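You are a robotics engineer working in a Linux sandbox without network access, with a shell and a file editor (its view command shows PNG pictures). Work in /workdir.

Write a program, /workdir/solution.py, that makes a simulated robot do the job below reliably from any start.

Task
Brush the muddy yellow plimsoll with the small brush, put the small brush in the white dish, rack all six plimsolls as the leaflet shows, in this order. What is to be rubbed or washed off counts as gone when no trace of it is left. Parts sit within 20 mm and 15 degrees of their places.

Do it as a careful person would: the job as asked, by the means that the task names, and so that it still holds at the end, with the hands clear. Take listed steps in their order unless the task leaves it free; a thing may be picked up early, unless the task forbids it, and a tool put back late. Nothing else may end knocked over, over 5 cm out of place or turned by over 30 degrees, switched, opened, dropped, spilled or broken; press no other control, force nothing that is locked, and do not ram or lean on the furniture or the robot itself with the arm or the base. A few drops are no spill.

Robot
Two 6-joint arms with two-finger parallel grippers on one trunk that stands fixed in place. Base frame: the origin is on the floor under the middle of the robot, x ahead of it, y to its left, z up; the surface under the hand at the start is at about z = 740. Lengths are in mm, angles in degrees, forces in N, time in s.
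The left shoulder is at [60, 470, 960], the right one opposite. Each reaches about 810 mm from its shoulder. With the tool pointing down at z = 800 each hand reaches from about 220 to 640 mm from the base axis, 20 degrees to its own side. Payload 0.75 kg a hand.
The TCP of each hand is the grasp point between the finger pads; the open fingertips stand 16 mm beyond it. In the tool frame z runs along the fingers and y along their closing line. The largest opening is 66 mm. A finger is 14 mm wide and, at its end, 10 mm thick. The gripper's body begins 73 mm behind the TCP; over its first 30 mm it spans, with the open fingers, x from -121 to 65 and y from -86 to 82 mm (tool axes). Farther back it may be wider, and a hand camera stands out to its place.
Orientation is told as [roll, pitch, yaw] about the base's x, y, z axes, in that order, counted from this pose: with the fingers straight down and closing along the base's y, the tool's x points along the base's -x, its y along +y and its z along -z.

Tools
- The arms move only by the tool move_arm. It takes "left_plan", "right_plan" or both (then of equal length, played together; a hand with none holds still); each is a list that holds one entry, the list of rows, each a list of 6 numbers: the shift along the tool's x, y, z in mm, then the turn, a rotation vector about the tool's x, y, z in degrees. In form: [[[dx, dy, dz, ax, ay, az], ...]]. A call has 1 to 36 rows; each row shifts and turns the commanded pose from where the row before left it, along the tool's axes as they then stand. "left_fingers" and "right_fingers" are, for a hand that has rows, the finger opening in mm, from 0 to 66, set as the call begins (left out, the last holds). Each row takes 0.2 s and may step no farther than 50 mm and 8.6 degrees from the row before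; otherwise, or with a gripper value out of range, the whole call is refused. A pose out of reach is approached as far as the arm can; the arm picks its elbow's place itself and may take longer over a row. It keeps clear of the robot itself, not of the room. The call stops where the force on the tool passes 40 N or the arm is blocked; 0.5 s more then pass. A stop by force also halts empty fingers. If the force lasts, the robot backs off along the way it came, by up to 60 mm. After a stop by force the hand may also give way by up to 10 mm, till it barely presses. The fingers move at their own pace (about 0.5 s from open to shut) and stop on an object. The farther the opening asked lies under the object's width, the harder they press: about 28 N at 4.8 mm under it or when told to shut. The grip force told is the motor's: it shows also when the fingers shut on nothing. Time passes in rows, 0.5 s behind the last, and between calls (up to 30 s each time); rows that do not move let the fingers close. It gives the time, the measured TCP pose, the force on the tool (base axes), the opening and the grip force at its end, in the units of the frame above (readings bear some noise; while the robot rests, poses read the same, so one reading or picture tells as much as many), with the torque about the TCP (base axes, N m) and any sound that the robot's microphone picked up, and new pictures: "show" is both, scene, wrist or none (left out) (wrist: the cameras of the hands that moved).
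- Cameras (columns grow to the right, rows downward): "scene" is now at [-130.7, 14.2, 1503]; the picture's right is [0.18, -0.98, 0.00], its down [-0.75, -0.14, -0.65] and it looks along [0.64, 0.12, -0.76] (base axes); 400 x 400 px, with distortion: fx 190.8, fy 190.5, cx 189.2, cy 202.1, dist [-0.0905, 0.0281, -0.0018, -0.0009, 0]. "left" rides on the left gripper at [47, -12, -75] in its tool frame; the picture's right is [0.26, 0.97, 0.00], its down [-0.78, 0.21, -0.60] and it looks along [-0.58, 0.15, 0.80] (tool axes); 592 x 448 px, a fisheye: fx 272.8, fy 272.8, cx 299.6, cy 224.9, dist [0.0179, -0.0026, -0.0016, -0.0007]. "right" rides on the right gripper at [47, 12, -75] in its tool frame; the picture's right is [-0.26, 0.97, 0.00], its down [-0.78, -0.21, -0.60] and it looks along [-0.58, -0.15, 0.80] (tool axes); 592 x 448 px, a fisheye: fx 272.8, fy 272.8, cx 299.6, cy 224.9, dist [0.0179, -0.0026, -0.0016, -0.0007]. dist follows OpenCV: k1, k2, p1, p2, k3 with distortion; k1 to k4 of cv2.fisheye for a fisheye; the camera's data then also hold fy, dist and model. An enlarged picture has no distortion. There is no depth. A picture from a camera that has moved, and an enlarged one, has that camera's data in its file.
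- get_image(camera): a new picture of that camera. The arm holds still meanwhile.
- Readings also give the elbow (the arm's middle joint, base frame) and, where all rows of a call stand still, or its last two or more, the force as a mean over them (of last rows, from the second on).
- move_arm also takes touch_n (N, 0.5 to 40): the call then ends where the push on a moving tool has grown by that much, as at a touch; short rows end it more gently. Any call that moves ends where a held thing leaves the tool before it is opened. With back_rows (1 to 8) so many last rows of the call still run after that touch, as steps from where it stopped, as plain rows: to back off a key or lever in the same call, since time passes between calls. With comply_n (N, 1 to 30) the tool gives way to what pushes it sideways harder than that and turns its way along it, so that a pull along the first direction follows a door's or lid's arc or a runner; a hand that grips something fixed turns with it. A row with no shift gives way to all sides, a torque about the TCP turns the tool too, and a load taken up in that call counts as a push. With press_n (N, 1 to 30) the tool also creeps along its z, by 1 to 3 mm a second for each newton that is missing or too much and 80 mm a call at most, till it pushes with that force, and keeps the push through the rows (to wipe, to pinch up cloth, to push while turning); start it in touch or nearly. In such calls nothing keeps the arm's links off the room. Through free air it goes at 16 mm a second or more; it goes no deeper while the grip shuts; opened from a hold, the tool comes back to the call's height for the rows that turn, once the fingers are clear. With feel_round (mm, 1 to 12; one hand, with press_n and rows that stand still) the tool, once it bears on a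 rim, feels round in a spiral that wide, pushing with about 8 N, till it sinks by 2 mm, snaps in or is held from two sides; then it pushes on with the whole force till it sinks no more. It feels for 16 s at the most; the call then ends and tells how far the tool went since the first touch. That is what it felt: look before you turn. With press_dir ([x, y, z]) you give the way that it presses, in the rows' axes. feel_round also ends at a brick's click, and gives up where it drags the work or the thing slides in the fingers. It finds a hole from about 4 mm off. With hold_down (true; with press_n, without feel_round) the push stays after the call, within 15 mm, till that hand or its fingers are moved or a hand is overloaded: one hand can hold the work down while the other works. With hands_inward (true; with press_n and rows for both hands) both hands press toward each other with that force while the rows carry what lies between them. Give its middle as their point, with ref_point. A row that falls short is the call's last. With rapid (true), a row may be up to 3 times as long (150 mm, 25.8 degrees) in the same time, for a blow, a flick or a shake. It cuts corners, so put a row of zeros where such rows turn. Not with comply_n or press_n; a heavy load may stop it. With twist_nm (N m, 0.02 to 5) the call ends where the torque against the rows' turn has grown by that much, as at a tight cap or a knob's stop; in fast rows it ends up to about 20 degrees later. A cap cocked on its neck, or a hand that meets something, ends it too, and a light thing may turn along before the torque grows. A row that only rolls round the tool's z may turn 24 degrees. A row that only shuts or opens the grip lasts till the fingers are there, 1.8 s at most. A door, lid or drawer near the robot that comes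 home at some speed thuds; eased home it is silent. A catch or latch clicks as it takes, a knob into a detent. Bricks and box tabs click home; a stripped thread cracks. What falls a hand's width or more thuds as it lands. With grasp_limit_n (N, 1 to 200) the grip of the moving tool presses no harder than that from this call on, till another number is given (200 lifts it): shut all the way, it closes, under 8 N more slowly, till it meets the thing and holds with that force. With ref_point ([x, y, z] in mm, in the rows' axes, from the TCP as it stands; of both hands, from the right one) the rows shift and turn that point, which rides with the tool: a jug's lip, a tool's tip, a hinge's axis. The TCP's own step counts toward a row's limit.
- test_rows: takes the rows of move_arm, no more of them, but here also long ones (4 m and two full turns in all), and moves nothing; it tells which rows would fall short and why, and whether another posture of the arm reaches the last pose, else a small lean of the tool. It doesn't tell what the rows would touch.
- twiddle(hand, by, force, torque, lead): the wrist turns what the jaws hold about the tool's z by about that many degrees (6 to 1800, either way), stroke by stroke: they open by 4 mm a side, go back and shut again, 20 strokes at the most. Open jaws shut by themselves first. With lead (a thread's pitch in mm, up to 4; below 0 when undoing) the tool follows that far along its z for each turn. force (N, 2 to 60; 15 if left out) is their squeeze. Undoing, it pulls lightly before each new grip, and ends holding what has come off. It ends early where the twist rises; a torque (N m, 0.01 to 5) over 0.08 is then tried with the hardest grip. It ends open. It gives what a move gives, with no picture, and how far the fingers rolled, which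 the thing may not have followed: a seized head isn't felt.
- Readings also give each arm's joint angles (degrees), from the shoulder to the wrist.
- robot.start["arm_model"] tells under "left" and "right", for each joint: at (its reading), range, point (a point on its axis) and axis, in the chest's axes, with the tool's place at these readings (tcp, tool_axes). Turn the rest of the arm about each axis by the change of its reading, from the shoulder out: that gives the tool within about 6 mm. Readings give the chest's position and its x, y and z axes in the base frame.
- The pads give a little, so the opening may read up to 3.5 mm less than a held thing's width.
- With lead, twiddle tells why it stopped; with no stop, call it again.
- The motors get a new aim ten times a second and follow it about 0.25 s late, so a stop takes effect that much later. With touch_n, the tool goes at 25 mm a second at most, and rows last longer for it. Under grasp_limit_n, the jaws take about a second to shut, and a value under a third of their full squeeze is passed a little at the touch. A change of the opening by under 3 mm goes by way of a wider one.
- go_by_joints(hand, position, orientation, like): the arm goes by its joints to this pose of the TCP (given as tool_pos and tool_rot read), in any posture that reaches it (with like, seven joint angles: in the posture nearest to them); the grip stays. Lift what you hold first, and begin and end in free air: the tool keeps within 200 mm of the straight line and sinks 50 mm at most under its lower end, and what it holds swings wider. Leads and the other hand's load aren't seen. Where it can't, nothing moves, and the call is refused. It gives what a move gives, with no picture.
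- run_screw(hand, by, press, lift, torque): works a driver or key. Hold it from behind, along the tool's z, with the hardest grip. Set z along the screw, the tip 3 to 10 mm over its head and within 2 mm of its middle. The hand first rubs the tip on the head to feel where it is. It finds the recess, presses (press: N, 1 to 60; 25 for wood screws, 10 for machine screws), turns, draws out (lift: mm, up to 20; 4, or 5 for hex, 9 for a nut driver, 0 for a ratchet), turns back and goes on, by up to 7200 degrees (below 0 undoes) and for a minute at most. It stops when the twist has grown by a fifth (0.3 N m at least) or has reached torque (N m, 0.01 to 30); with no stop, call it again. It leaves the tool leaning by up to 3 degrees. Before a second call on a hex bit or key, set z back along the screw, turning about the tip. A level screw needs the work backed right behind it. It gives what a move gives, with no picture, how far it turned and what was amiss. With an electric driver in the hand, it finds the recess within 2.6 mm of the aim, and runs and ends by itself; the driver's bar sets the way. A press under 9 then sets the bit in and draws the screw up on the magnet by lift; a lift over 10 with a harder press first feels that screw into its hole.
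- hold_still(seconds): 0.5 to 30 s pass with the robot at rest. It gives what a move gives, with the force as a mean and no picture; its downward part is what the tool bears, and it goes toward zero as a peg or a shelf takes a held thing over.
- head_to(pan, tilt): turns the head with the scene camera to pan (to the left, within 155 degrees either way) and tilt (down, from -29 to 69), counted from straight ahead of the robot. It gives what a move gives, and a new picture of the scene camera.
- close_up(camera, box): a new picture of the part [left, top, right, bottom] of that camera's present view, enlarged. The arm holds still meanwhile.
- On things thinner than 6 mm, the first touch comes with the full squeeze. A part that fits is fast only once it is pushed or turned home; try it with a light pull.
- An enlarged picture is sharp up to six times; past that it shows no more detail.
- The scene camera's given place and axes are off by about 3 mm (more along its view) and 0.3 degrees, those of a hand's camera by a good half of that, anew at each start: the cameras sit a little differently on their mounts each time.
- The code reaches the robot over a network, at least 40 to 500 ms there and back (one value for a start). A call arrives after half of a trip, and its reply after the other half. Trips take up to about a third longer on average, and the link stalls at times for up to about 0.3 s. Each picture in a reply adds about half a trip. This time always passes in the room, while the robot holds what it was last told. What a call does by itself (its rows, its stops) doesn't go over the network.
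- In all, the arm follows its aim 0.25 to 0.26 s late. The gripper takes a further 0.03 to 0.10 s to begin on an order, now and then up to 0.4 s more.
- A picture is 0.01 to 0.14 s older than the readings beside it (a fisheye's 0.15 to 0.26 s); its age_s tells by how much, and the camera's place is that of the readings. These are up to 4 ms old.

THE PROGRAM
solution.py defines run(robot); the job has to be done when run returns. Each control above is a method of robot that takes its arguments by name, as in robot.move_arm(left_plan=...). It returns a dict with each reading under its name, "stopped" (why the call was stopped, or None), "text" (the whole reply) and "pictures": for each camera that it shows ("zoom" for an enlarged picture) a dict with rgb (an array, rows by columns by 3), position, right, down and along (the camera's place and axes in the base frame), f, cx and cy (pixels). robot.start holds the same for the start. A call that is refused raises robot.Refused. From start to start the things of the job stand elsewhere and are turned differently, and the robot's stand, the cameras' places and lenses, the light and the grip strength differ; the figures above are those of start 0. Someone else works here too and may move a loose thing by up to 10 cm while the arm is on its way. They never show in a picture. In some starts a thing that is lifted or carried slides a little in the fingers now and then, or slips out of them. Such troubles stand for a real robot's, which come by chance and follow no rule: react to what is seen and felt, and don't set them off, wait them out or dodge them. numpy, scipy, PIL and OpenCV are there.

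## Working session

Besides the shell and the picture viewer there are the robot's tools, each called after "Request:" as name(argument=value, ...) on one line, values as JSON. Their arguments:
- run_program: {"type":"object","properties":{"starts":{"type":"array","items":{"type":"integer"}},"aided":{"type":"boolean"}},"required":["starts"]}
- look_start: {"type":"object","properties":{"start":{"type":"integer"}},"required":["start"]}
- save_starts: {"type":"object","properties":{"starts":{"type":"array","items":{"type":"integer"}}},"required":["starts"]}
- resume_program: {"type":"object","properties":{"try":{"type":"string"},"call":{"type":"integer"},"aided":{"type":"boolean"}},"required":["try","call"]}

Start 0 reads:
t: 0.0
left_tool_pos: [313.2, 162.9, 1075.0]
left_tool_rot: [0.6, 0.7, -0.2]
left_ft_force: [0.4, -0.3, 0.1]
left_wrist_torque: [0.04, -0.01, -0.03]
left_gripper_width: 66.1
left_grasp_force: 0.1
left_joint angles: [50.5, 8.4, 0.0, 76.5, 0.2, 96.0, 50.2]
left_elbow: [127.2, 392.6, 1246.6]
right_tool_pos: [327.9, -129.1, 1015.1]
right_tool_rot: [-0.7, 0.6, 0.2]
right_ft_force: [0.8, -0.4, 0.3]
right_wrist_torque: [0.01, 0.0, 0.02]
right_gripper_width: 65.9
right_grasp_force: 0.1
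right_joint angles: [51.8, 15.4, 0.0, 78.1, 0.1, 87.4, 51.5]
right_elbow: [145.6, -362.0, 1232.3]
chest position: [-0.1, 0.1, 960.1]
chest axes: [[1.0, 0.0, 0.0], [0.0, 1.0, 0.0], [0.0, 0.0, 1.0]]
head pan, tilt: [10.6, 49.3]
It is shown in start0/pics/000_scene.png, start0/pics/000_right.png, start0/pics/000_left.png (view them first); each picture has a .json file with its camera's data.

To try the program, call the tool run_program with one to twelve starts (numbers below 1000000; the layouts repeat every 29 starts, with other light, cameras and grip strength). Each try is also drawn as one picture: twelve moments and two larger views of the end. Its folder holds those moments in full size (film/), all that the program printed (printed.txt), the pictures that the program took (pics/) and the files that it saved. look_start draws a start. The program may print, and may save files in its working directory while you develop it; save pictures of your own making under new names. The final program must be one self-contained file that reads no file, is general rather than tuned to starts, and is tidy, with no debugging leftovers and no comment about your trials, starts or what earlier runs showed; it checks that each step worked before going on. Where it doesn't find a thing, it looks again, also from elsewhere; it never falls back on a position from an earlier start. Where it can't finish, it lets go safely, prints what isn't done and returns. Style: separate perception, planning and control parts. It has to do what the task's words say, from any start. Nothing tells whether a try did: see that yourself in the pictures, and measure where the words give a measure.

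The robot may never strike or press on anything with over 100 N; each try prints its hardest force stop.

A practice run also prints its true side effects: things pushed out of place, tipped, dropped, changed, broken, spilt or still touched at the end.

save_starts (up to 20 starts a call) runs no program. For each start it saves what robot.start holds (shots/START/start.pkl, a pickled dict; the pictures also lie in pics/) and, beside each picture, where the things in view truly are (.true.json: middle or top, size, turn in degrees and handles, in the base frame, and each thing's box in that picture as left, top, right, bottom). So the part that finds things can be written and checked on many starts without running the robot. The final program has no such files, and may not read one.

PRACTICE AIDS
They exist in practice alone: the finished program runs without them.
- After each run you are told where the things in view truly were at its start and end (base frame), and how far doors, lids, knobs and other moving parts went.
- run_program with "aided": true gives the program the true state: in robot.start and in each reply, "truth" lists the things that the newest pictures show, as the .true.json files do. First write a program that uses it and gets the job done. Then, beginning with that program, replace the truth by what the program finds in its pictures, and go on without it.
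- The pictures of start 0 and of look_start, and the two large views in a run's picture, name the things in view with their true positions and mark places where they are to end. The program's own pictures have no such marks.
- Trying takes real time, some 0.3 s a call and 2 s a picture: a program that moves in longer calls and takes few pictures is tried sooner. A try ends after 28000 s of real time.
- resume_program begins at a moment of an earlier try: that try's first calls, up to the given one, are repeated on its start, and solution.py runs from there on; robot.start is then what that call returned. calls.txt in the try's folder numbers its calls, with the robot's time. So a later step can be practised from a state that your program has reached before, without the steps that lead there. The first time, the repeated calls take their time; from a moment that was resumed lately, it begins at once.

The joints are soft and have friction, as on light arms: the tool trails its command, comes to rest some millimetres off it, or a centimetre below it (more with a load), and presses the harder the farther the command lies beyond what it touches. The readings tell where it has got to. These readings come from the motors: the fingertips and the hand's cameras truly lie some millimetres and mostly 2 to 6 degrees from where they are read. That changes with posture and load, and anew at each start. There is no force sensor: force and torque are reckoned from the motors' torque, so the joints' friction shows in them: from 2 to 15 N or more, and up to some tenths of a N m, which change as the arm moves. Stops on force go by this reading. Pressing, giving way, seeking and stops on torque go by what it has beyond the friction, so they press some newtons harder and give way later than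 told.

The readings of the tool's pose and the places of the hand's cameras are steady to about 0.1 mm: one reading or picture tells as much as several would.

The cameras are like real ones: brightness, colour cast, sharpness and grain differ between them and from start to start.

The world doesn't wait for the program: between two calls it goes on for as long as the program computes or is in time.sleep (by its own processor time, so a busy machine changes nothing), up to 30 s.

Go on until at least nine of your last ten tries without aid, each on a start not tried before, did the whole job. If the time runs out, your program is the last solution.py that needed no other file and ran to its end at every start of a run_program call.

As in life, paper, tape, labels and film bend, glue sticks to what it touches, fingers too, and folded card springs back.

```bash
cd /workdir; ls -laR . | head -50; cat start0/pics/*.json; nproc; free -g; python3 -c "import cv2, numpy, scipy; print(cv2.__version__, numpy.__version__, scipy.__version__)"; pip list 2>/dev/null
```

```text
.:
total 16
drwxr-xr-x  4 agent agent 4096 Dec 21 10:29 .
drwxr-xr-x 22 root  root  4096 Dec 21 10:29 ..
drwxr-xr-x  2 agent agent 4096 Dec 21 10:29 pics
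drwxr-xr-x  3 agent agent 4096 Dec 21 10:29 start0

./pics:
total 8
drwxr-xr-x 2 agent agent 4096 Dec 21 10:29 .
drwxr-xr-x 4 agent agent 4096 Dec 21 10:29 ..

./start0:
total 12
drwxr-xr-x 3 agent agent 4096 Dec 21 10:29 .
drwxr-xr-x 4 agent agent 4096 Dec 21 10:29 ..
drwxr-xr-x 2 agent agent 4096 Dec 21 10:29 pics

./start0/pics:
total 904
drwxr-xr-x 2 agent agent   4096 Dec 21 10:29 .
drwxr-xr-x 3 agent agent   4096 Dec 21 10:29 ..
-rw-r--r-- 1 agent agent    274 Jan  1  1970 000_left.json
-rw-r--r-- 1 agent agent 364290 Jan  1  1970 000_left.png
-rw-r--r-- 1 agent agent    277 Jan  1  1970 000_right.json
-rw-r--r-- 1 agent agent 329362 Jan  1  1970 000_right.png
-rw-r--r-- 1 agent agent    275 Jan  1  1970 000_scene.json
-rw-r--r-- 1 agent agent 207017 Jan  1  1970 000_scene.png
{"position": [266.7, 150.5, 1150.8], "right": [-0.2526, 0.9675, 0.0136], "down": [0.7836, 0.1963, 0.5894], "along": [0.5676, 0.1596, -0.8076], "f": 272.8, "cx": 299.6, "cy": 224.9, "fy": 272.8, "dist": [0.0179, -0.0026, -0.0016, -0.0007], "model": "fisheye", "age_s": 0.205}{"position": [281.5, -117.0, 1089.9], "right": [0.2517, 0.9677, -0.0134], "down": [0.7827, -0.1954, 0.5909], "along": [0.5692, -0.1592, -0.8066], "f": 272.8, "cx": 299.6, "cy": 224.9, "fy": 272.8, "dist": [0.0179, -0.0026, -0.0016, -0.0007], "model": "fisheye", "age_s": 0.186}{"position": [-130.7, 14.2, 1503.0], "right": [0.1838, -0.983, 0.0], "down": [-0.7456, -0.1394, -0.6516], "along": [0.6405, 0.1197, -0.7586], "f": 190.8, "cx": 189.2, "cy": 202.1, "fy": 190.5, "dist": [-0.0905, 0.0281, -0.0018, -0.0009, 0], "model": "radial", "age_s": 0.019}2
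               total        used        free      shared  buff/cache   available
Mem:               3           0           3           0           0           3
Swap:              0           0           0
4.12.0 2.3.5 1.16.1
```

View /workdir/start0/pics/000_scene.png

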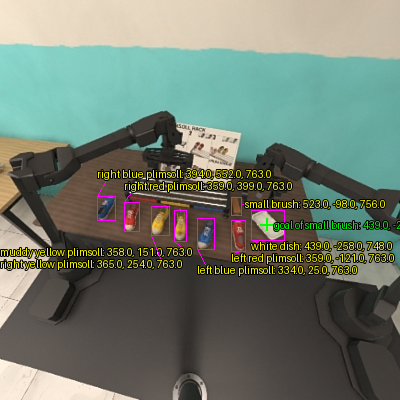

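View /workdir/start0/pics/000_right.png

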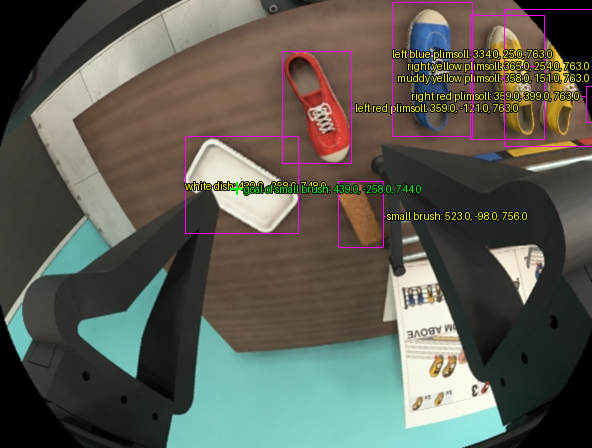

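View /workdir/start0/pics/000_left.png

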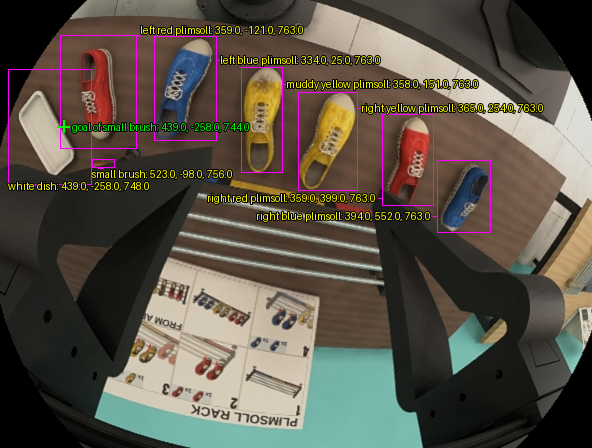

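Request:
save_starts(starts=[0,1,2,3,4,5,6,7,8,9,10,11,12,13,14])

```text
shots/0: start.pkl, pics/000_scene.true.json, pics/000_right.true.json, pics/000_left.true.json
shots/1: start.pkl, pics/000_scene.true.json, pics/000_right.true.json, pics/000_left.true.json
shots/2: start.pkl, pics/000_scene.true.json, pics/000_right.true.json, pics/000_left.true.json
shots/3: start.pkl, pics/000_scene.true.json, pics/000_right.true.json, pics/000_left.true.json
shots/4: start.pkl, pics/000_scene.true.json, pics/000_right.true.json, pics/000_left.true.json
shots/5: start.pkl, pics/000_scene.true.json, pics/000_right.true.json, pics/000_left.true.json
shots/6: start.pkl, pics/000_scene.true.json, pics/000_right.true.json, pics/000_left.true.json
shots/7: start.pkl, pics/000_scene.true.json, pics/000_right.true.json, pics/000_left.true.json
shots/8: start.pkl, pics/000_scene.true.json, pics/000_right.true.json, pics/000_left.true.json
shots/9: start.pkl, pics/000_scene.true.json, pics/000_right.true.json, pics/000_left.true.json
shots/10: start.pkl, pics/000_scene.true.json, pics/000_right.true.json, pics/000_left.true.json
shots/11: start.pkl, pics/000_scene.true.json, pics/000_right.true.json, pics/000_left.true.json
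shots/12: start.pkl, pics/000_scene.true.json, pics/000_right.true.json, pics/000_left.true.json
shots/13: start.pkl, pics/000_scene.true.json, pics/000_right.true.json, pics/000_left.true.json
shots/14: start.pkl, pics/000_scene.true.json, pics/000_right.true.json, pics/000_left.true.json
```

Request:
look_start(start=1)

```text
t: 0.0
left_tool_pos: [376.6, 179.3, 1011.5]
left_tool_rot: [0.6, 0.6, -0.2]
left_ft_force: [-0.2, 0.5, -0.1]
left_wrist_torque: [0.01, 0.07, 0.01]
left_gripper_width: 66.0
left_grasp_force: 0.0
left_joint angles: [42.5, 14.7, 0.0, 79.8, 0.0, 86.3, 42.3]
left_elbow: [159.9, 378.5, 1237.2]
right_tool_pos: [389.7, -145.0, 977.9]
right_tool_rot: [-0.6, 0.8, 0.3]
right_ft_force: [0.6, -0.4, 0.4]
right_wrist_torque: [0.01, 0.0, 0.04]
right_gripper_width: 65.9
right_grasp_force: 0.0
right_joint angles: [44.5, 22.3, 0.0, 74.8, 0.1, 83.9, 44.2]
right_elbow: [178.6, -352.9, 1214.3]
chest position: [-0.0, 0.2, 960.0]
chest axes: [[1.0, -0.0002, 0.0], [0.0002, 1.0, 0.0], [0.0, 0.0, 1.0]]
head pan, tilt: [11.4, 53.8]
pictures: runs/002_start1/pics/000_scene.png, runs/002_start1/pics/000_right.png, runs/002_start1/pics/000_left.png
```

```bash
cd /workdir; ls shots/0 shots/0/pics; cat shots/0/pics/000_scene.true.json; echo; python3 -c "
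import pickle
d=pickle.load(open('shots/0/start.pkl','rb'))
for k,v in d.items():
    if k=='pictures':
        for c,p in v.items(): print(c,{a:(b if a!='rgb' else b.shape) for a,b in p.items()})
    else: print(k, repr(v))
"; python3 --version; which gcc g++ cc; python3 -c "import torch" ; python3 -c "import sklearn"; python3 -c "import numba"; python3 -c "import matplotlib"
```

```text
shots/0:
pics
start.pkl

shots/0/pics:
000_left.json
000_left.png
000_left.true.json
000_right.json
000_right.png
000_right.true.json
000_scene.json
000_scene.png
000_scene.true.json
{"time_s": 0.0, "things": [{"name": "small brush", "centre": [523.0, -98.0, 756.0], "size": [105.0, 36.0, 32.0], "yaw": 12.0, "tilt": 0, "foot_top_z": [740.0, 772.0], "box": [231, 197, 241, 215]}, {"name": "muddy yellow plimsoll", "centre": [358.0, 151.0, 763.0], "size": [152.0, 54.0, 47.0], "yaw": -169.0, "tilt": 0, "foot_top_z": [740.0, 787.0], "box": [174, 210, 186, 241]}, {"name": "dish", "top": [439.0, -258.0, 744.0], "size": [73.0, 138.0], "yaw": -53.0}, {"name": "left red plimsoll", "centre": [359.0, -121.0, 763.0], "size": [152.0, 54.0, 47.0], "yaw": 8.0, "tilt": 0, "foot_top_z": [740.0, 787.0], "box": [231, 220, 245, 251]}, {"name": "right red plimsoll", "centre": [359.0, 399.0, 763.0], "size": [152.0, 54.0, 47.0], "yaw": -173.0, "tilt": 0, "foot_top_z": [740.0, 787.0], "box": [124, 202, 139, 231]}, {"name": "right yellow plimsoll", "centre": [365.0, 254.0, 763.0], "size": [152.0, 54.0, 47.0], "yaw": 171.0, "tilt": 0, "foot_top_z": [740.0, 787.0], "box": [151, 206, 169, 235]}, {"name": "left blue plimsoll", "centre": [334.0, 25.0, 763.0], "size": [152.0, 54.0, 47.0], "yaw": 171.0, "tilt": 0, "foot_top_z": [740.0, 787.0], "box": [197, 218, 214, 249]}, {"name": "right blue plimsoll", "centre": [394.0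, 552.0, 763.0], "size": [152.0, 54.0, 47.0], "yaw": 3.0, "tilt": 0, "foot_top_z": [740.0, 787.0], "box": [97, 196, 115, 220]}, {"name": "white dish", "centre": [439.0, -258.0, 748.0], "size": [85.0, 150.0, 16.0], "yaw": -53.0, "tilt": 0, "foot_top_z": [740.0, 756.0], "box": [251, 210, 284, 240]}]}
stopped None
text 't: 0.0\nleft_tool_pos: [313.2, 162.9, 1075.0]\nleft_tool_rot: [0.6, 0.7, -0.2]\nleft_ft_force: [0.4, -0.3, 0.1]\nleft_wrist_torque: [0.04, -0.01, -0.03]\nleft_gripper_width: 66.1\nleft_grasp_force: 0.1\nleft_joint angles: [50.5, 8.4, 0.0, 76.5, 0.2, 96.0, 50.2]\nleft_elbow: [127.2, 392.6, 1246.6]\nright_tool_pos: [327.9, -129.1, 1015.1]\nright_tool_rot: [-0.7, 0.6, 0.2]\nright_ft_force: [0.8, -0.4, 0.3]\nright_wrist_torque: [0.01, 0.0, 0.02]\nright_gripper_width: 65.9\nright_grasp_force: 0.1\nright_joint angles: [51.8, 15.4, 0.0, 78.1, 0.1, 87.4, 51.5]\nright_elbow: [145.6, -362.0, 1232.3]\nchest position: [-0.1, 0.1, 960.1]\nchest axes: [[1.0, 0.0, 0.0], [0.0, 1.0, 0.0], [0.0, 0.0, 1.0]]\nhead pan, tilt: [10.6, 49.3]'
t 0.0
left_tool_pos [313.2, 162.9, 1075.0]
left_tool_rot [0.6, 0.7, -0.2]
left_ft_force [0.4, -0.3, 0.1]
left_wrist_torque [0.04, -0.01, -0.03]
left_gripper_width 66.1
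left_grasp_force 0.1
left_joint angles [50.5, 8.4, 0.0, 76.5, 0.2, 96.0, 50.2]
left_elbow [127.2, 392.6, 1246.6]
right_tool_pos [327.9, -129.1, 1015.1]
right_tool_rot [-0.7, 0.6, 0.2]
right_ft_force [0.8, -0.4, 0.3]
right_wrist_torque [0.01, 0.0, 0.02]
right_gripper_width 65.9
right_grasp_force 0.1
right_joint angles [51.8, 15.4, 0.0, 78.1, 0.1, 87.4, 51.5]
right_elbow [145.6, -362.0, 1232.3]
chest position [-0.1, 0.1, 960.1]
chest axes [[1.0, 0.0, 0.0], [0.0, 1.0, 0.0], [0.0, 0.0, 1.0]]
head pan, tilt [10.6, 49.3]
scene {'position': array([-130.7,   14.2, 1503. ]), 'right': array([ 0.1838, -0.983 ,  0.    ]), 'down': array([-0.7456, -0.1394, -0.6516]), 'along': array([ 0.6405,  0.1197, -0.7586]), 'f': 190.8, 'cx': 189.2, 'cy': 202.1, 'fy': 190.5, 'dist': array([-0.0905,  0.0281, -0.0018, -0.0009,  0.    ]), 'model': 'radial', 'age_s': 0.019, 'rgb': (400, 400, 3)}
right {'position': array([ 281.5, -117. , 1089.9]), 'right': array([ 0.2517,  0.9677, -0.0134]), 'down': array([ 0.7827, -0.1954,  0.5909]), 'along': array([ 0.5692, -0.1592, -0.8066]), 'f': 272.8, 'cx': 299.6, 'cy': 224.9, 'fy': 272.8, 'dist': array([ 0.0179, -0.0026, -0.0016, -0.0007]), 'model': 'fisheye', 'age_s': 0.186, 'rgb': (448, 592, 3)}
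left {'position': array([ 266.7,  150.5, 1150.8]), 'right': array([-0.2526,  0.9675,  0.0136]), 'down': array([0.7836, 0.1963, 0.5894]), 'along': array([ 0.5676,  0.1596, -0.8076]), 'f': 272.8, 'cx': 299.6, 'cy': 224.9, 'fy': 272.8, 'dist': array([ 0.0179, -0.0026, -0.0016, -0.0007]), 'model': 'fisheye', 'age_s': 0.205, 'rgb': (448, 592, 3)}
arm_model {'left': {'at': [50.46, 8.37, 0.0, 76.51, 0.15, 96.03, 50.22], 'range': [[-175.0, 175.0], [-104.0, 70.0], [0.0, 0.0], [2.0, 178.0], [-175.0, 175.0], [-105.0, 126.0], [-175.0, 175.0]], 'point': [[60.0, 470.0, -48.0], [60.0, 470.0, 0.0], [60.0, 470.0, 0.0], [125.3, 390.9, 288.1], [252.1, 237.3, 306.0], [315.5, 160.5, 314.9], [314.3, 161.6, 210.2]], 'axis': [[0.0, 0.0, -1.0], [0.7712, 0.6366, 0.0], [0.0, 0.0, 0.0], [0.7712, 0.6366, 0.0], [-0.6341, 0.7681, -0.0892], [0.7713, 0.6364, -0.0027], [0.0122, -0.0105, 0.9999]], 'slides': [False, False, False, False, False, False, False], 'tcp': [313.2, 162.6, 115.2], 'tool_axes': [[-0.9999, 0.0036, 0.0114], [0.0038, 0.9999, 0.0105], [-0.0114, 0.0105, -0.9999]]}, 'right': {'at': [51.8, 15.45, 0.0, 78.1, 0.07, 87.36, 51.54], 'range': [[-175.0, 175.0], [-104.0, 70.0], [0.0, 0.0], [2.0, 178.0], [-175.0, 175.0], [-105.0, 126.0], [-175.0, 175.0]], 'point': [[60.0, -470.0, -48.1], [60.0, -470.0, 0.0], [60.0, -470.0, 0.0], [144.9, -362.1, 273.3], [268.3, -205.2, 260.9], [330.1, -126.8, 254.7], [328.9, -128.0, 150.0]], 'axis': [[0.0, 0.0, 1.0], [-0.7859, 0.6184, 0.0], [0.0, 0.0, 0.0], [-0.7859, 0.6184, 0.0], [0.6172, 0.7844, -0.0619], [-0.7858, 0.6184, 0.0012], [-0.0107, -0.0117, -0.9999]], 'slides': [False, False, False, False, False, False, False], 'tcp': [328.0, -129.1, 55.0], 'tool_axes': [[-0.9999, -0.0038, 0.01], [-0.0039, 0.9999, -0.0116], [-0.0099, -0.0117, -0.9999]]}}
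Python 3.13.15which: no gcc in (/usr/local/sbin:/usr/local/bin:/usr/sbin:/usr/bin:/sbin:/bin)
which: no g++ in (/usr/local/sbin:/usr/local/bin:/usr/sbin:/usr/bin:/sbin:/bin)
which: no cc in (/usr/local/sbin:/usr/local/bin:/usr/sbin:/usr/bin:/sbin:/bin)
Traceback (most recent call last):
  File "<string>", line 1, in <module>
    import torch
ModuleNotFoundError: No module named 'torch'
Traceback (most recent call last):
  File "<string>", line 1, in <module>
    import sklearn
ModuleNotFoundError: No module named 'sklearn'
Traceback (most recent call last):
  File "<string>", line 1, in <module>
    import numba
ModuleNotFoundError: No module named 'numba'
Traceback (most recent call last):
  File "<string>", line 1, in <module>
    import matplotlib
ModuleNotFoundError: No module named 'matplotlib'
```

Request:
save_starts(starts=[15,16,17,18,19,20,21,22,23,24,25,26,27,28])

```text
shots/15: start.pkl, pics/000_scene.true.json, pics/000_right.true.json, pics/000_left.true.json
shots/16: start.pkl, pics/000_scene.true.json, pics/000_right.true.json, pics/000_left.true.json
shots/17: start.pkl, pics/000_scene.true.json, pics/000_right.true.json, pics/000_left.true.json
shots/18: start.pkl, pics/000_scene.true.json, pics/000_right.true.json, pics/000_left.true.json
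shots/19: start.pkl, pics/000_scene.true.json, pics/000_right.true.json, pics/000_left.true.json
shots/20: start.pkl, pics/000_scene.true.json, pics/000_right.true.json, pics/000_left.true.json
shots/21: start.pkl, pics/000_scene.true.json, pics/000_right.true.json, pics/000_left.true.json
shots/22: start.pkl, pics/000_scene.true.json, pics/000_right.true.json, pics/000_left.true.json
shots/23: start.pkl, pics/000_scene.true.json, pics/000_right.true.json, pics/000_left.true.json
shots/24: start.pkl, pics/000_scene.true.json, pics/000_right.true.json, pics/000_left.true.json
shots/25: start.pkl, pics/000_scene.true.json, pics/000_right.true.json, pics/000_left.true.json
shots/26: start.pkl, pics/000_scene.true.json, pics/000_right.true.json, pics/000_left.true.json
shots/27: start.pkl, pics/000_scene.true.json, pics/000_right.true.json, pics/000_left.true.json
shots/28: start.pkl, pics/000_scene.true.json, pics/000_right.true.json, pics/000_left.true.json
```

View /workdir/runs/002_start1/pics/000_scene.png

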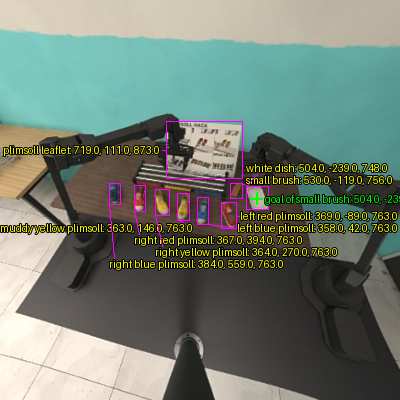

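```bash
cd /workdir; mkdir -p dev; cat > dev/lay.py <<'E'
import json,glob,pickle
for s in range(29):
    th={}
    for c in ['scene','left','right']:
        for t in json.load(open(f'shots/{s}/pics/000_{c}.true.json'))['things']:
            th[t['name']]=t
    d=pickle.load(open(f'shots/{s}/start.pkl','rb'))
    print('S',s,d['left_tool_pos'],d['right_tool_pos'],d['head pan, tilt'],d['pictures']['scene']['position'])
    out=[]
    for n,t in sorted(th.items(),key=lambda kv:-(kv[1].get('centre') or kv[1].get('top'))[1]):
        c=t.get('centre') or t.get('top')
        if n=='dish': continue
        out.append(f"{''.join(w[0] for w in n.split())}({c[0]:.0f},{c[1]:.0f},{c[2]:.0f}|{t['yaw']:.0f}|{'x'.join('%d'%v for v in t['size']) if s<3 or 'plimsoll' not in n[-8:] else t['size'][0]})")
    print('   ',' '.join(out))
E
python3 dev/lay.py
python3 - <<'E'
import cv2,numpy as np
ims=[cv2.imread(f'/workdir/shots/{s}/pics/000_scene.png')[100:280,70:330] for s in range(12)]
ims=[cv2.resize(i,None,fx=2,fy=2,interpolation=cv2.INTER_CUBIC) for i in ims]
cv2.imwrite('/workdir/dev/m.png',np.vstack([np.hstack(ims[i*3:i*3+3]) for i in range(4)]))
E
```

```text
S 0 [313.2, 162.9, 1075.0] [327.9, -129.1, 1015.1] [10.6, 49.3] [-130.7   14.2 1503. ]
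    rbp(394,552,763|3|152x54x47) rrp(359,399,763|-173|152x54x47) ryp(365,254,763|171|152x54x47) myp(358,151,763|-169|152x54x47) lbp(334,25,763|171|152x54x47) sb(523,-98,756|12|105x36x32) lrp(359,-121,763|8|152x54x47) wd(439,-258,748|-53|85x150x16)
S 1 [376.6, 179.3, 1011.5] [389.7, -145.0, 977.9] [11.4, 53.8] [-135.2   14.5 1497.1]
    rbp(384,559,763|31|152x54x47) rrp(367,394,763|-165|152x54x47) ryp(364,270,763|-148|152x54x47) myp(363,146,763|-177|152x54x47) pl(719,111,873|-85|420x193x265) lbp(358,42,763|-177|152x54x47) lrp(369,-89,763|22|152x54x47) sb(530,-119,756|-16|105x36x32) wd(504,-239,748|-76|85x150x16)
S 2 [368.7, 195.2, 1027.3] [346.2, -60.6, 1002.8] [9.7, 47.9] [-129.2   13.4 1504.9]
    rbp(437,589,763|24|152x54x47) rrp(360,397,763|179|152x54x47) ryp(360,252,763|178|152x54x47) pl(777,172,873|-99|420x193x265) myp(348,166,763|173|152x54x47) lbp(337,22,763|174|152x54x47) sb(503,-131,756|0|105x36x32) lrp(342,-143,763|-10|152x54x47) wd(427,-253,748|-90|85x150x16)
S 3 [422.0, 292.3, 1042.0] [348.4, -53.5, 1011.2] [19.6, 53.1] [-137.3   24.8 1498. ]
    rbp(319,598,763|12|152.0) rrp(299,451,763|165|152.0) ryp(277,281,763|-171|152.0) myp(305,187,763|-178|152.0) pl(737,178,873|-88|420x193x265) sb(483,56,756|13|105x36x32) lbp(307,32,763|-170|152.0) lrp(300,-115,763|8|152.0) wd(535,-214,748|-93|85x150x16)
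S 4 [397.9, 235.9, 1025.4] [285.0, -46.9, 1052.9] [19.4, 55.5] [-139.5   23.8 1495. ]
    rbp(391,551,763|-37|152.0) rrp(364,389,763|162|152.0) pl(748,276,873|-91|420x193x265) ryp(338,263,763|-178|152.0) myp(345,183,763|177|152.0) lbp(327,63,763|172|152.0) lrp(334,-66,763|0|152.0) sb(484,-105,756|-25|105x36x32)
S 5 [349.4, 229.5, 1047.1] [334.1, -111.2, 978.8] [11.1, 52.1] [-133.5   14.5 1499.3]
    rbp(401,539,763|22|152.0) rrp(367,401,763|-176|152.0) ryp(493,248,763|173|152.0) myp(376,149,763|178|152.0) lbp(368,40,763|167|152.0) lrp(336,-80,763|13|152.0) sb(487,-112,756|-8|105x36x32) wd(574,-268,748|-69|85x150x16)
S 6 [425.9, 353.4, 1005.8] [349.9, -40.9, 977.4] [18.1, 50.9] [-134.7   23.7 1500.9]
    rbp(359,606,763|27|152.0) rrp(309,436,763|164|152.0) ryp(312,323,763|-165|152.0) pl(745,291,873|-92|420x193x265) myp(313,158,763|174|152.0) lbp(287,47,763|172|152.0) sb(540,-41,756|-10|105x36x32) lrp(299,-55,763|2|152.0) wd(453,-207,748|-84|85x150x16)
S 7 [313.8, 162.7, 1091.5] [338.0, -100.3, 978.5] [13.0, 57.9] [-139.7   15.6 1492. ]
    rbp(415,522,763|14|152.0) rrp(337,392,763|179|152.0) ryp(348,269,763|-168|152.0) myp(382,115,763|158|152.0) lbp(337,-1,763|-171|152.0) lrp(353,-109,763|4|152.0) sb(513,-110,756|-10|105x36x32) wd(466,-221,748|-79|85x150x16)
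S 8 [276.5, 82.1, 1066.4] [433.3, -250.0, 1000.1] [6.8, 42.3] [-122.9   10.2 1511.6]
    rbp(427,431,763|-5|152.0) rrp(400,260,763|165|152.0) ryp(414,119,763|178|152.0) myp(422,4,763|-165|152.0) sb(554,-137,756|9|105x36x32) lbp(402,-139,763|170|152.0) lrp(385,-263,763|15|152.0) wd(622,-379,748|-108|85x150x16)
S 9 [300.8, 186.7, 1109.2] [328.1, -129.1, 1024.1] [11.7, 48.0] [-129.8   16.  1504.8]
    rbp(346,560,763|-40|152.0) rrp(338,369,763|-172|152.0) ryp(359,255,763|-156|152.0) myp(369,118,763|175|152.0) lbp(329,4,763|168|152.0) lrp(335,-105,763|6|152.0) sb(601,-115,756|6|105x36x32) wd(546,-262,748|-56|85x150x16)
S 10 [322.6, 144.3, 1056.6] [332.7, -114.4, 979.0] [16.2, 50.0] [-133.    21.4 1502.1]
    rbp(453,551,763|-27|152.0) rrp(374,386,763|-157|152.0) ryp(352,258,763|-168|152.0) myp(369,136,763|-170|152.0) lbp(338,2,763|168|152.0) lrp(328,-97,763|10|152.0) sb(613,-133,756|-24|105x36x32) wd(453,-239,748|-62|85x150x16)
S 11 [268.9, 107.2, 1084.1] [373.0, -185.7, 1020.8] [10.9, 55.3] [-136.5   13.6 1495.2]
    rbp(406,460,763|-15|152.0) rrp(285,355,763|-167|152.0) ryp(313,198,763|-161|152.0) myp(311,79,763|-179|152.0) lbp(293,-37,763|179|152.0) sb(571,-155,756|-11|105x36x32) lrp(297,-205,763|3|152.0) wd(496,-288,748|-114|85x150x16)
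S 12 [348.1, 51.5, 1030.2] [360.6, -288.9, 1071.2] [4.5, 59.5] [-139.9    5.3 1490.2]
    rbp(326,424,763|-24|152.0) rrp(300,219,763|-169|152.0) pl(726,122,873|-85|420x193x265) ryp(321,119,763|-169|152.0) myp(304,24,763|179|152.0) lbp(294,-85,763|-169|152.0) sb(550,-250,756|-32|105x36x32) lrp(298,-265,763|1|152.0) wd(535,-413,748|-114|85x150x16)
S 13 [344.8, 235.1, 1019.9] [387.3, -153.5, 978.2] [11.3, 63.3] [-145.5   12.3 1485.8]
    rbp(477,563,763|3|152.0) rrp(361,397,763|173|152.0) ryp(358,261,763|-160|152.0) myp(380,138,763|-169|152.0) lbp(376,38,763|-172|152.0) lrp(353,-99,763|-6|152.0) sb(518,-106,756|-15|105x36x32) wd(405,-246,748|-114|85x150x16)
S 14 [323.1, 142.5, 1053.9] [338.8, -95.4, 978.0] [11.2, 53.4] [-134.6   14.4 1497.7]
    rbp(380,564,763|22|152.0) rrp(344,387,763|-171|152.0) ryp(374,278,763|-160|152.0) myp(371,149,763|-153|152.0) lbp(342,13,763|-175|152.0) lrp(341,-76,763|8|152.0) sb(580,-142,756|1|105x36x32) wd(625,-245,748|-81|85x150x16)
S 15 [259.5, 128.3, 1101.9] [326.0, -134.1, 1049.3] [8.6, 59.0] [-140.    10.2 1490.8]
    rbp(411,530,763|-6|152.0) rrp(301,358,763|-165|152.0) ryp(297,236,763|-180|152.0) myp(326,132,763|179|152.0) lbp(293,-93,763|172|152.0) sb(597,-163,756|3|105x36x32) lrp(287,-185,763|8|152.0) wd(534,-265,748|-98|85x150x16)
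S 16 [293.9, 197.2, 1107.8] [279.0, -73.8, 1058.3] [15.9, 44.4] [-128.3   22.4 1509.9]
    rbp(452,575,763|21|152.0) rrp(378,424,763|180|152.0) ryp(339,268,763|-151|152.0) myp(376,164,763|179|152.0) lbp(333,36,763|156|152.0) sb(563,-96,756|10|105x36x32) lrp(339,-105,763|-3|152.0) wd(544,-246,748|-125|85x150x16)
S 17 [370.5, 247.5, 1006.7] [343.7, -74.6, 977.3] [12.6, 52.4] [-134.2   16.3 1498.9]
    rbp(388,495,763|2|152.0) rrp(327,408,763|-178|152.0) ryp(335,267,763|-160|152.0) myp(379,151,763|-173|152.0) lbp(354,-8,763|-164|152.0) sb(597,-100,756|13|105x36x32) lrp(346,-134,763|7|152.0) wd(573,-258,748|-72|85x150x16)
S 18 [298.4, 189.9, 1090.3] [338.0, -99.5, 1017.1] [11.1, 56.7] [-138.    13.5 1493.5]
    rbp(369,472,763|12|152.0) rrp(340,363,763|-171|152.0) ryp(354,269,763|-170|152.0) myp(383,143,763|151|152.0) lbp(356,9,763|179|152.0) lrp(334,-98,763|23|152.0) sb(489,-101,756|-17|105x36x32) wd(578,-227,748|-108|85x150x16)
S 19 [369.2, 194.7, 1011.5] [318.4, -153.0, 1045.7] [11.9, 56.7] [-138.3   14.6 1493.5]
    rbp(303,506,763|28|152.0) rrp(290,321,763|178|152.0) ryp(283,197,763|-177|152.0) pl(716,116,873|-97|420x193x265) myp(314,109,763|173|152.0) lbp(301,-9,763|-165|152.0) lrp(322,-155,763|-14|152.0) sb(566,-162,756|-13|105x36x32) wd(412,-303,748|-119|85x150x16)
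S 20 [391.4, 206.7, 1012.9] [343.1, -79.1, 978.0] [12.4, 60.4] [-142.3   14.2 1489.1]
    rbp(365,545,763|26|152.0) rrp(357,366,763|-176|152.0) ryp(366,262,763|-178|152.0) pl(797,202,873|-93|420x193x265) myp(334,157,763|175|152.0) lbp(378,55,763|160|152.0) sb(603,-97,756|-4|105x36x32) lrp(341,-159,763|-26|152.0) wd(553,-259,748|-103|85x150x16)
S 21 [306.3, 176.8, 1099.1] [331.5, -119.9, 1034.6] [11.7, 55.4] [-136.8   14.5 1495.1]
    rbp(413,528,763|-15|152.0) rrp(354,367,763|178|152.0) ryp(380,267,763|-163|152.0) myp(355,162,763|180|152.0) lbp(342,54,763|-160|152.0) lrp(337,-122,763|-10|152.0) sb(577,-160,756|-12|105x36x32) wd(528,-261,748|-84|85x150x16)
S 22 [339.7, 243.3, 1090.4] [278.4, -75.7, 1069.6] [13.1, 57.9] [-139.8   15.6 1492. ]
    rbp(376,562,763|13|152.0) rrp(350,419,763|-169|152.0) ryp(344,276,763|-147|152.0) pl(705,187,873|-93|420x193x265) myp(347,159,763|-180|152.0) lbp(378,2,763|-171|152.0) sb(583,-119,756|20|105x36x32) lrp(344,-135,763|-11|152.0) wd(527,-259,748|-114|85x150x16)
S 23 [351.4, 8.4, 976.8] [370.9, -348.8, 1055.0] [3.7, 48.0] [-128.4    5.1 1504.8]
    rbp(410,386,763|-11|152.0) rrp(288,229,763|-157|152.0) ryp(328,89,763|-173|152.0) pl(751,59,873|-94|420x193x265) myp(309,-46,763|-178|152.0) lbp(294,-160,763|-180|152.0) lrp(310,-251,763|11|152.0) sb(538,-258,756|14|105x36x32) wd(462,-396,748|-102|85x150x16)
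S 24 [324.7, 139.7, 1053.6] [340.7, -89.5, 1037.1] [13.0, 43.1] [-126.3   18.6 1511.7]
    rbp(377,525,763|-27|152.0) rrp(350,382,763|-160|152.0) pl(707,238,873|-82|420x193x265) ryp(364,227,763|-168|152.0) myp(369,109,763|-180|152.0) lbp(352,21,763|-169|152.0) lrp(373,-75,763|0|152.0) sb(555,-108,756|-15|105x36x32) wd(622,-227,748|-104|85x150x16)
S 25 [362.1, 208.6, 1058.2] [262.9, -118.7, 1067.7] [10.6, 55.9] [-137.1   13.  1494.4]
    rbp(322,467,763|16|152.0) rrp(284,325,763|-161|152.0) ryp(286,210,763|-174|152.0) myp(320,102,763|158|152.0) pl(672,50,873|-89|420x193x265) lbp(327,-4,763|172|152.0) sb(496,-136,756|-15|105x36x32) lrp(312,-162,763|-12|152.0) wd(492,-280,748|-72|85x150x16)
S 26 [304.6, 180.8, 1101.8] [280.6, -66.0, 1044.1] [12.5, 52.4] [-134.1   16.2 1499. ]
    rbp(407,528,763|-6|152.0) rrp(376,367,763|-174|152.0) ryp(352,253,763|176|152.0) myp(351,128,763|168|152.0) lbp(339,-18,763|162|152.0) sb(527,-133,756|-39|105x36x32) lrp(343,-152,763|1|152.0) wd(468,-257,748|-81|85x150x16)
S 27 [298.4, 189.5, 1099.2] [381.3, -167.1, 978.4] [9.8, 59.3] [-140.5   11.4 1490.4]
    rbp(440,552,763|-5|152.0) rrp(338,432,763|179|152.0) ryp(358,265,763|-169|152.0) myp(377,122,763|164|152.0) lbp(341,-15,763|-166|152.0) sb(503,-110,756|12|105x36x32) lrp(334,-144,763|15|152.0) wd(569,-264,748|-65|85x150x16)
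S 28 [263.1, 120.1, 1074.5] [329.8, -125.1, 1053.6] [9.4, 49.9] [-130.9   12.6 1502.3]
    rbp(478,502,763|0|152.0) rrp(335,423,763|-178|152.0) ryp(335,209,763|-175|152.0) myp(337,113,763|175|152.0) lbp(372,18,763|-173|152.0) sb(529,-108,756|1|105x36x32) lrp(348,-116,763|23|152.0) wd(549,-263,748|-95|85x150x16)
```

View /workdir/dev/m.png

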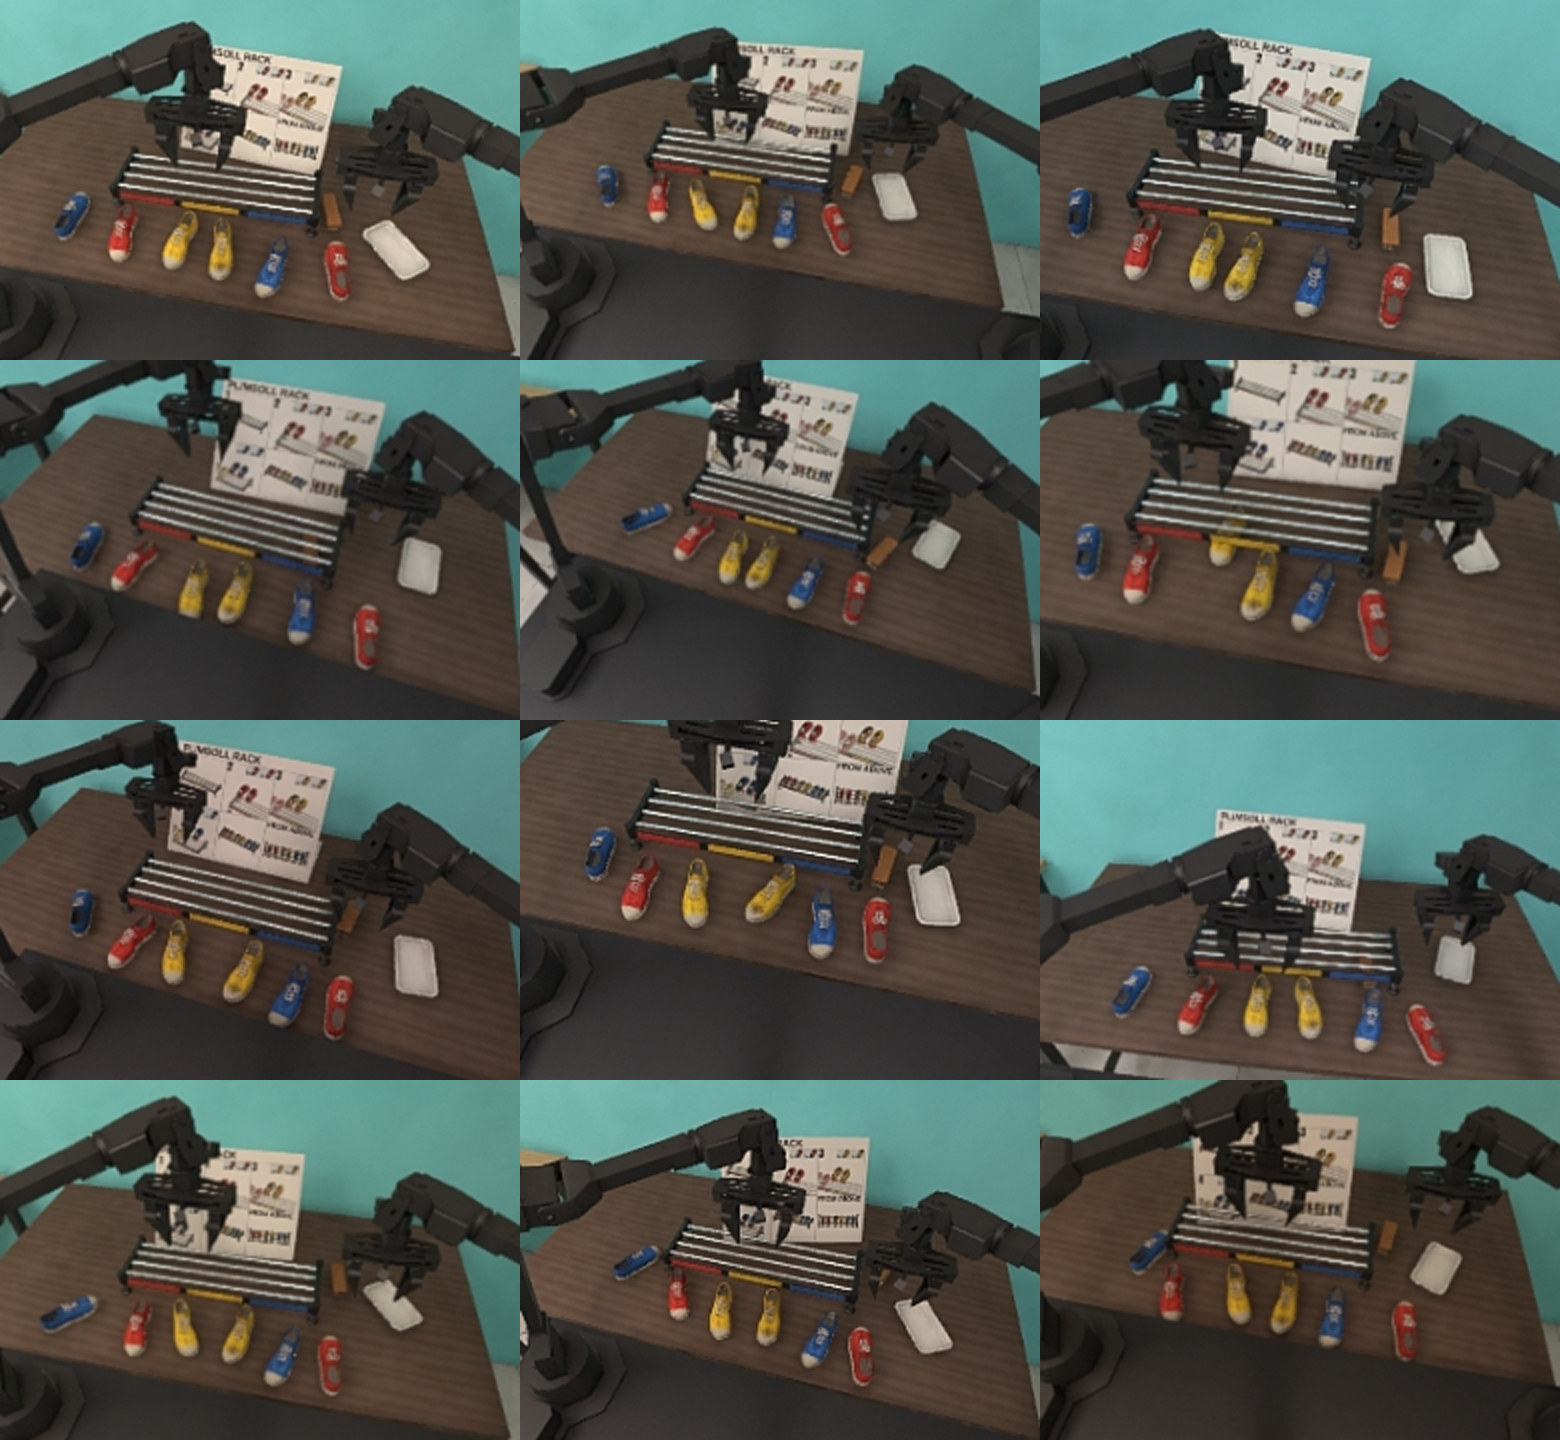

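```bash
cd /workdir; cat > solution.py <<'E'
import numpy as np, pickle, os
from scipy.spatial.transform import Rotation as Rot
R0=np.diag([-1.,1,-1])
def rotm(r): return Rot.from_euler('xyz',r,degrees=True).as_matrix()@R0
class A:
    def __init__(s,robot,h):
        s.r=robot;s.h=h;s.p=np.array(robot.start[h+'_tool_pos']);s.R=rotm(robot.start[h+'_tool_rot'])
    def go(s,p,rot,**k):
        p=np.array(p,float);R=rotm(rot)
        rv=Rot.from_matrix(s.R.T@R).as_rotvec(degrees=True)
        n=int(max(1,np.ceil(np.linalg.norm(p-s.p)/35),np.ceil(np.linalg.norm(rv)/7)))
        rows=[];Rc=s.R
        for i in range(n):
            rows.append(list(Rc.T@(p-s.p)/n)+list(rv/n));Rc=Rc@Rot.from_rotvec(rv/n,degrees=True).as_matrix()
        rows+= [[0]*6]*2
        o=s.r.move_arm(**{s.h+'_plan':[[[float(v) for v in r] for r in rows]]},**k)
        s.p=p;s.R=R
        print(s.h,'cmd',p,rot,'got',o[s.h+'_tool_pos'],o[s.h+'_tool_rot'],o[s.h+'_ft_force'],o['stopped'],o['t'])
        return o
def run(robot):
    print(os.getcwd(), os.listdir('.'))
    print(robot.start.get('truth'))
    L=A(robot,'left');R=A(robot,'right')
    o=L.go([330,520,1080],[0,0,0],show='none')
    print(o['text'])
    R.go([330,-420,1080],[0,0,0],show='none')
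    o=robot.get_image(camera='scene')
    print(o['text']); print(o.get('truth'))
    o=robot.close_up(camera='scene',box=[150,115,250,195]); print(o['text'])
    print({k:v for k,v in o['pictures']['zoom'].items() if k!='rgb'},o['pictures']['zoom']['rgb'].shape)
    robot.close_up(camera='scene',box=[155,115,205,155])
    robot.close_up(camera='scene',box=[195,115,245,155])
    robot.close_up(camera='scene',box=[155,145,205,185])
    robot.close_up(camera='scene',box=[195,145,245,185])
    robot.close_up(camera='scene',box=[90,130,290,260])
    robot.close_up(camera='scene',box=[125,165,195,235])
    robot.close_up(camera='scene',box=[185,170,255,240])
    robot.close_up(camera='scene',box=[160,195,200,235])
    L.go([480,150,1000],[0,-20,0],show='wrist')
    robot.close_up(camera='left',box=[150,150,450,448])
    L.go([400,150,900],[0,0,0],show='wrist')
    L.go([340,150,850],[0,20,0],show='wrist')
    L.go([330,520,1080],[0,0,0],show='none')
    R.go([530,-119,900],[0,0,0],show='wrist')
E
```

```text
(no output)
```

Request:
run_program(starts=[1], aided=true)

```text
start 1: the program ran to its end; ended at 24 s after 18 calls; force stops 0; side effects: none; picture: runs/004_start1/film.png
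truly, at the start (base frame, mm): small brush middle [530.0, -119.0, 756.0], turned -16.0 degrees; muddy yellow plimsoll middle [363.0, 146.0, 763.0], turned -177.0 degrees; dish top [504.0, -239.0, 744.0], turned -76.0 degrees; left red plimsoll middle [369.0, -89.0, 763.0], turned 22.0 degrees; right red plimsoll middle [367.0, 394.0, 763.0], turned -165.0 degrees; right yellow plimsoll middle [364.0, 270.0, 763.0], turned -148.0 degrees; left blue plimsoll middle [358.0, 42.0, 763.0], turned -177.0 degrees; right blue plimsoll middle [384.0, 559.0, 763.0], turned 31.0 degrees; white dish middle [504.0, -239.0, 748.0], turned -76.0 degrees; plimsoll leaflet middle [719.0, 111.0, 873.0], turned -85.0 degrees
truly, at the end (base frame, mm): small brush middle [530.0, -119.0, 756.0], turned -16.0 degrees; muddy yellow plimsoll middle [363.0, 146.0, 763.0], turned -177.0 degrees; dish top [504.0, -239.0, 744.0], turned -76.0 degrees; left red plimsoll middle [369.0, -89.0, 763.0], turned 22.0 degrees; right red plimsoll middle [367.0, 394.0, 763.0], turned -165.0 degrees; right yellow plimsoll middle [364.0, 270.0, 763.0], turned -148.0 degrees; left blue plimsoll middle [358.0, 42.0, 763.0], turned -177.0 degrees; right blue plimsoll middle [384.0, 559.0, 763.0], turned 31.0 degrees; white dish middle [504.0, -239.0, 748.0], turned -76.0 degrees; plimsoll leaflet middle [719.0, 111.0, 873.0], turned -85.0 degrees
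.3, 0.0, 74.8, 0.1, 83.9, 44.2]
right_elbow: [182.8, -349.9, 1216.3]
left joints allow a turn about the tool's z of: [160.0, -180.0]
chest position: [-0.0, 0.2, 960.0]
chest axes: [[1.0, 0.0, 0.0], [0.0, 1.0, 0.0], [0.0, 0.0, 1.0]]
head pan, tilt: [11.4, 53.8]
right cmd [ 330. -420. 1080.] [0, 0, 0] got [330.6, -418.9, 1079.7] [0.6, 0.0, 0.0] [6.9, 1.1, 4.3] None 6.1
taken
[{'name': 'small brush', 'centre': [530.0, -119.0, 756.0], 'size': [105.0, 36.0, 32.0], 'yaw': -16.0, 'tilt': 0, 'foot_top_z': [740.0, 772.0]}, {'name': 'muddy yellow plimsoll', 'centre': [363.0, 146.0, 763.0], 'size': [152.0, 54.0, 47.0], 'yaw': -177.0, 'tilt': 0, 'foot_top_z': [740.0, 787.0]}, {'name': 'dish', 'top': [504.0, -239.0, 744.0], 'size': [73.0, 138.0], 'yaw': -76.0}, {'name': 'left red plimsoll', 'centre': [369.0, -89.0, 763.0], 'size': [152.0, 54.0, 47.0], 'yaw': 22.0, 'tilt': 0, 'foot_top_z': [740.0, 787.0]}, {'name': 'right red plimsoll', 'centre': [367.0, 394.0, 763.0], 'size': [152.0, 54.0, 47.0], 'yaw': -165.0, 'tilt': 0, 'foot_top_z': [740.0, 787.0]}, {'name': 'right yellow plimsoll', 'centre': [364.0, 270.0, 763.0], 'size': [152.0, 54.0, 47.0], 'yaw': -148.0, 'tilt': 0, 'foot_top_z': [740.0, 787.0]}, {'name': 'left blue plimsoll', 'centre': [358.0, 42.0, 763.0], 'size': [152.0, 54.0, 47.0], 'yaw': -177.0, 'tilt': 0, 'foot_top_z': [740.0, 787.0]}, {'name': 'right blue plimsoll', 'centre': [384.0, 559.0, 763.0], 'size': [152.0, 54.0, 47.0], 'yaw': 31.0, 'tilt': 0, 'foot_top_z': [740.0, 787.0]}, {'name': 'white dish', 'centre': [504.0, -239.0, 748.0], 'size': [85.0, 150.0, 16.0], 'yaw': -76.0, 'tilt': 0, 'foot_top_z': [740.0, 756.0]}]
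3.89 times; it has an f, cx and cy of its own
{'position': array([-135.2,   14.5, 1497.1]), 'right': array([ 0.1976, -0.9803,  0.    ]), 'down': array([-0.7914, -0.1595, -0.5902]), 'along': array([ 0.5785,  0.1166, -0.8073]), 'f': 672.3, 'cx': 155.9, 'cy': 388.5, 'age_s': 0.11} (400, 400, 3)
left cmd [ 480.  150. 1000.] [0, -20, 0] got [478.6, 151.8, 1000.6] [-0.2, -19.8, -0.3] [-8.2, 7.6, -2.6] None 12.4
left cmd [400. 150. 900.] [0, 0, 0] got [403.1, 150.8, 905.6] [-0.2, -0.5, 0.3] [1.9, -2.3, 3.0] None 14.6
left cmd [340. 150. 850.] [0, 20, 0] got [342.5, 147.8, 853.9] [-0.5, 19.0, -0.3] [-0.9, -0.4, 2.5] None 16.4
left cmd [ 330.  520. 1080.] [0, 0, 0] got [330.0, 521.4, 1072.6] [-0.9, 0.9, 0.2] [-0.1, -0.8, -4.1] None 20.2
right cmd [ 530. -119.  900.] [0, 0, 0] got [532.6, -117.7, 905.2] [0.4, -0.3, 0.1] [-6.8, -6.2, -1.6] None 23.8
```

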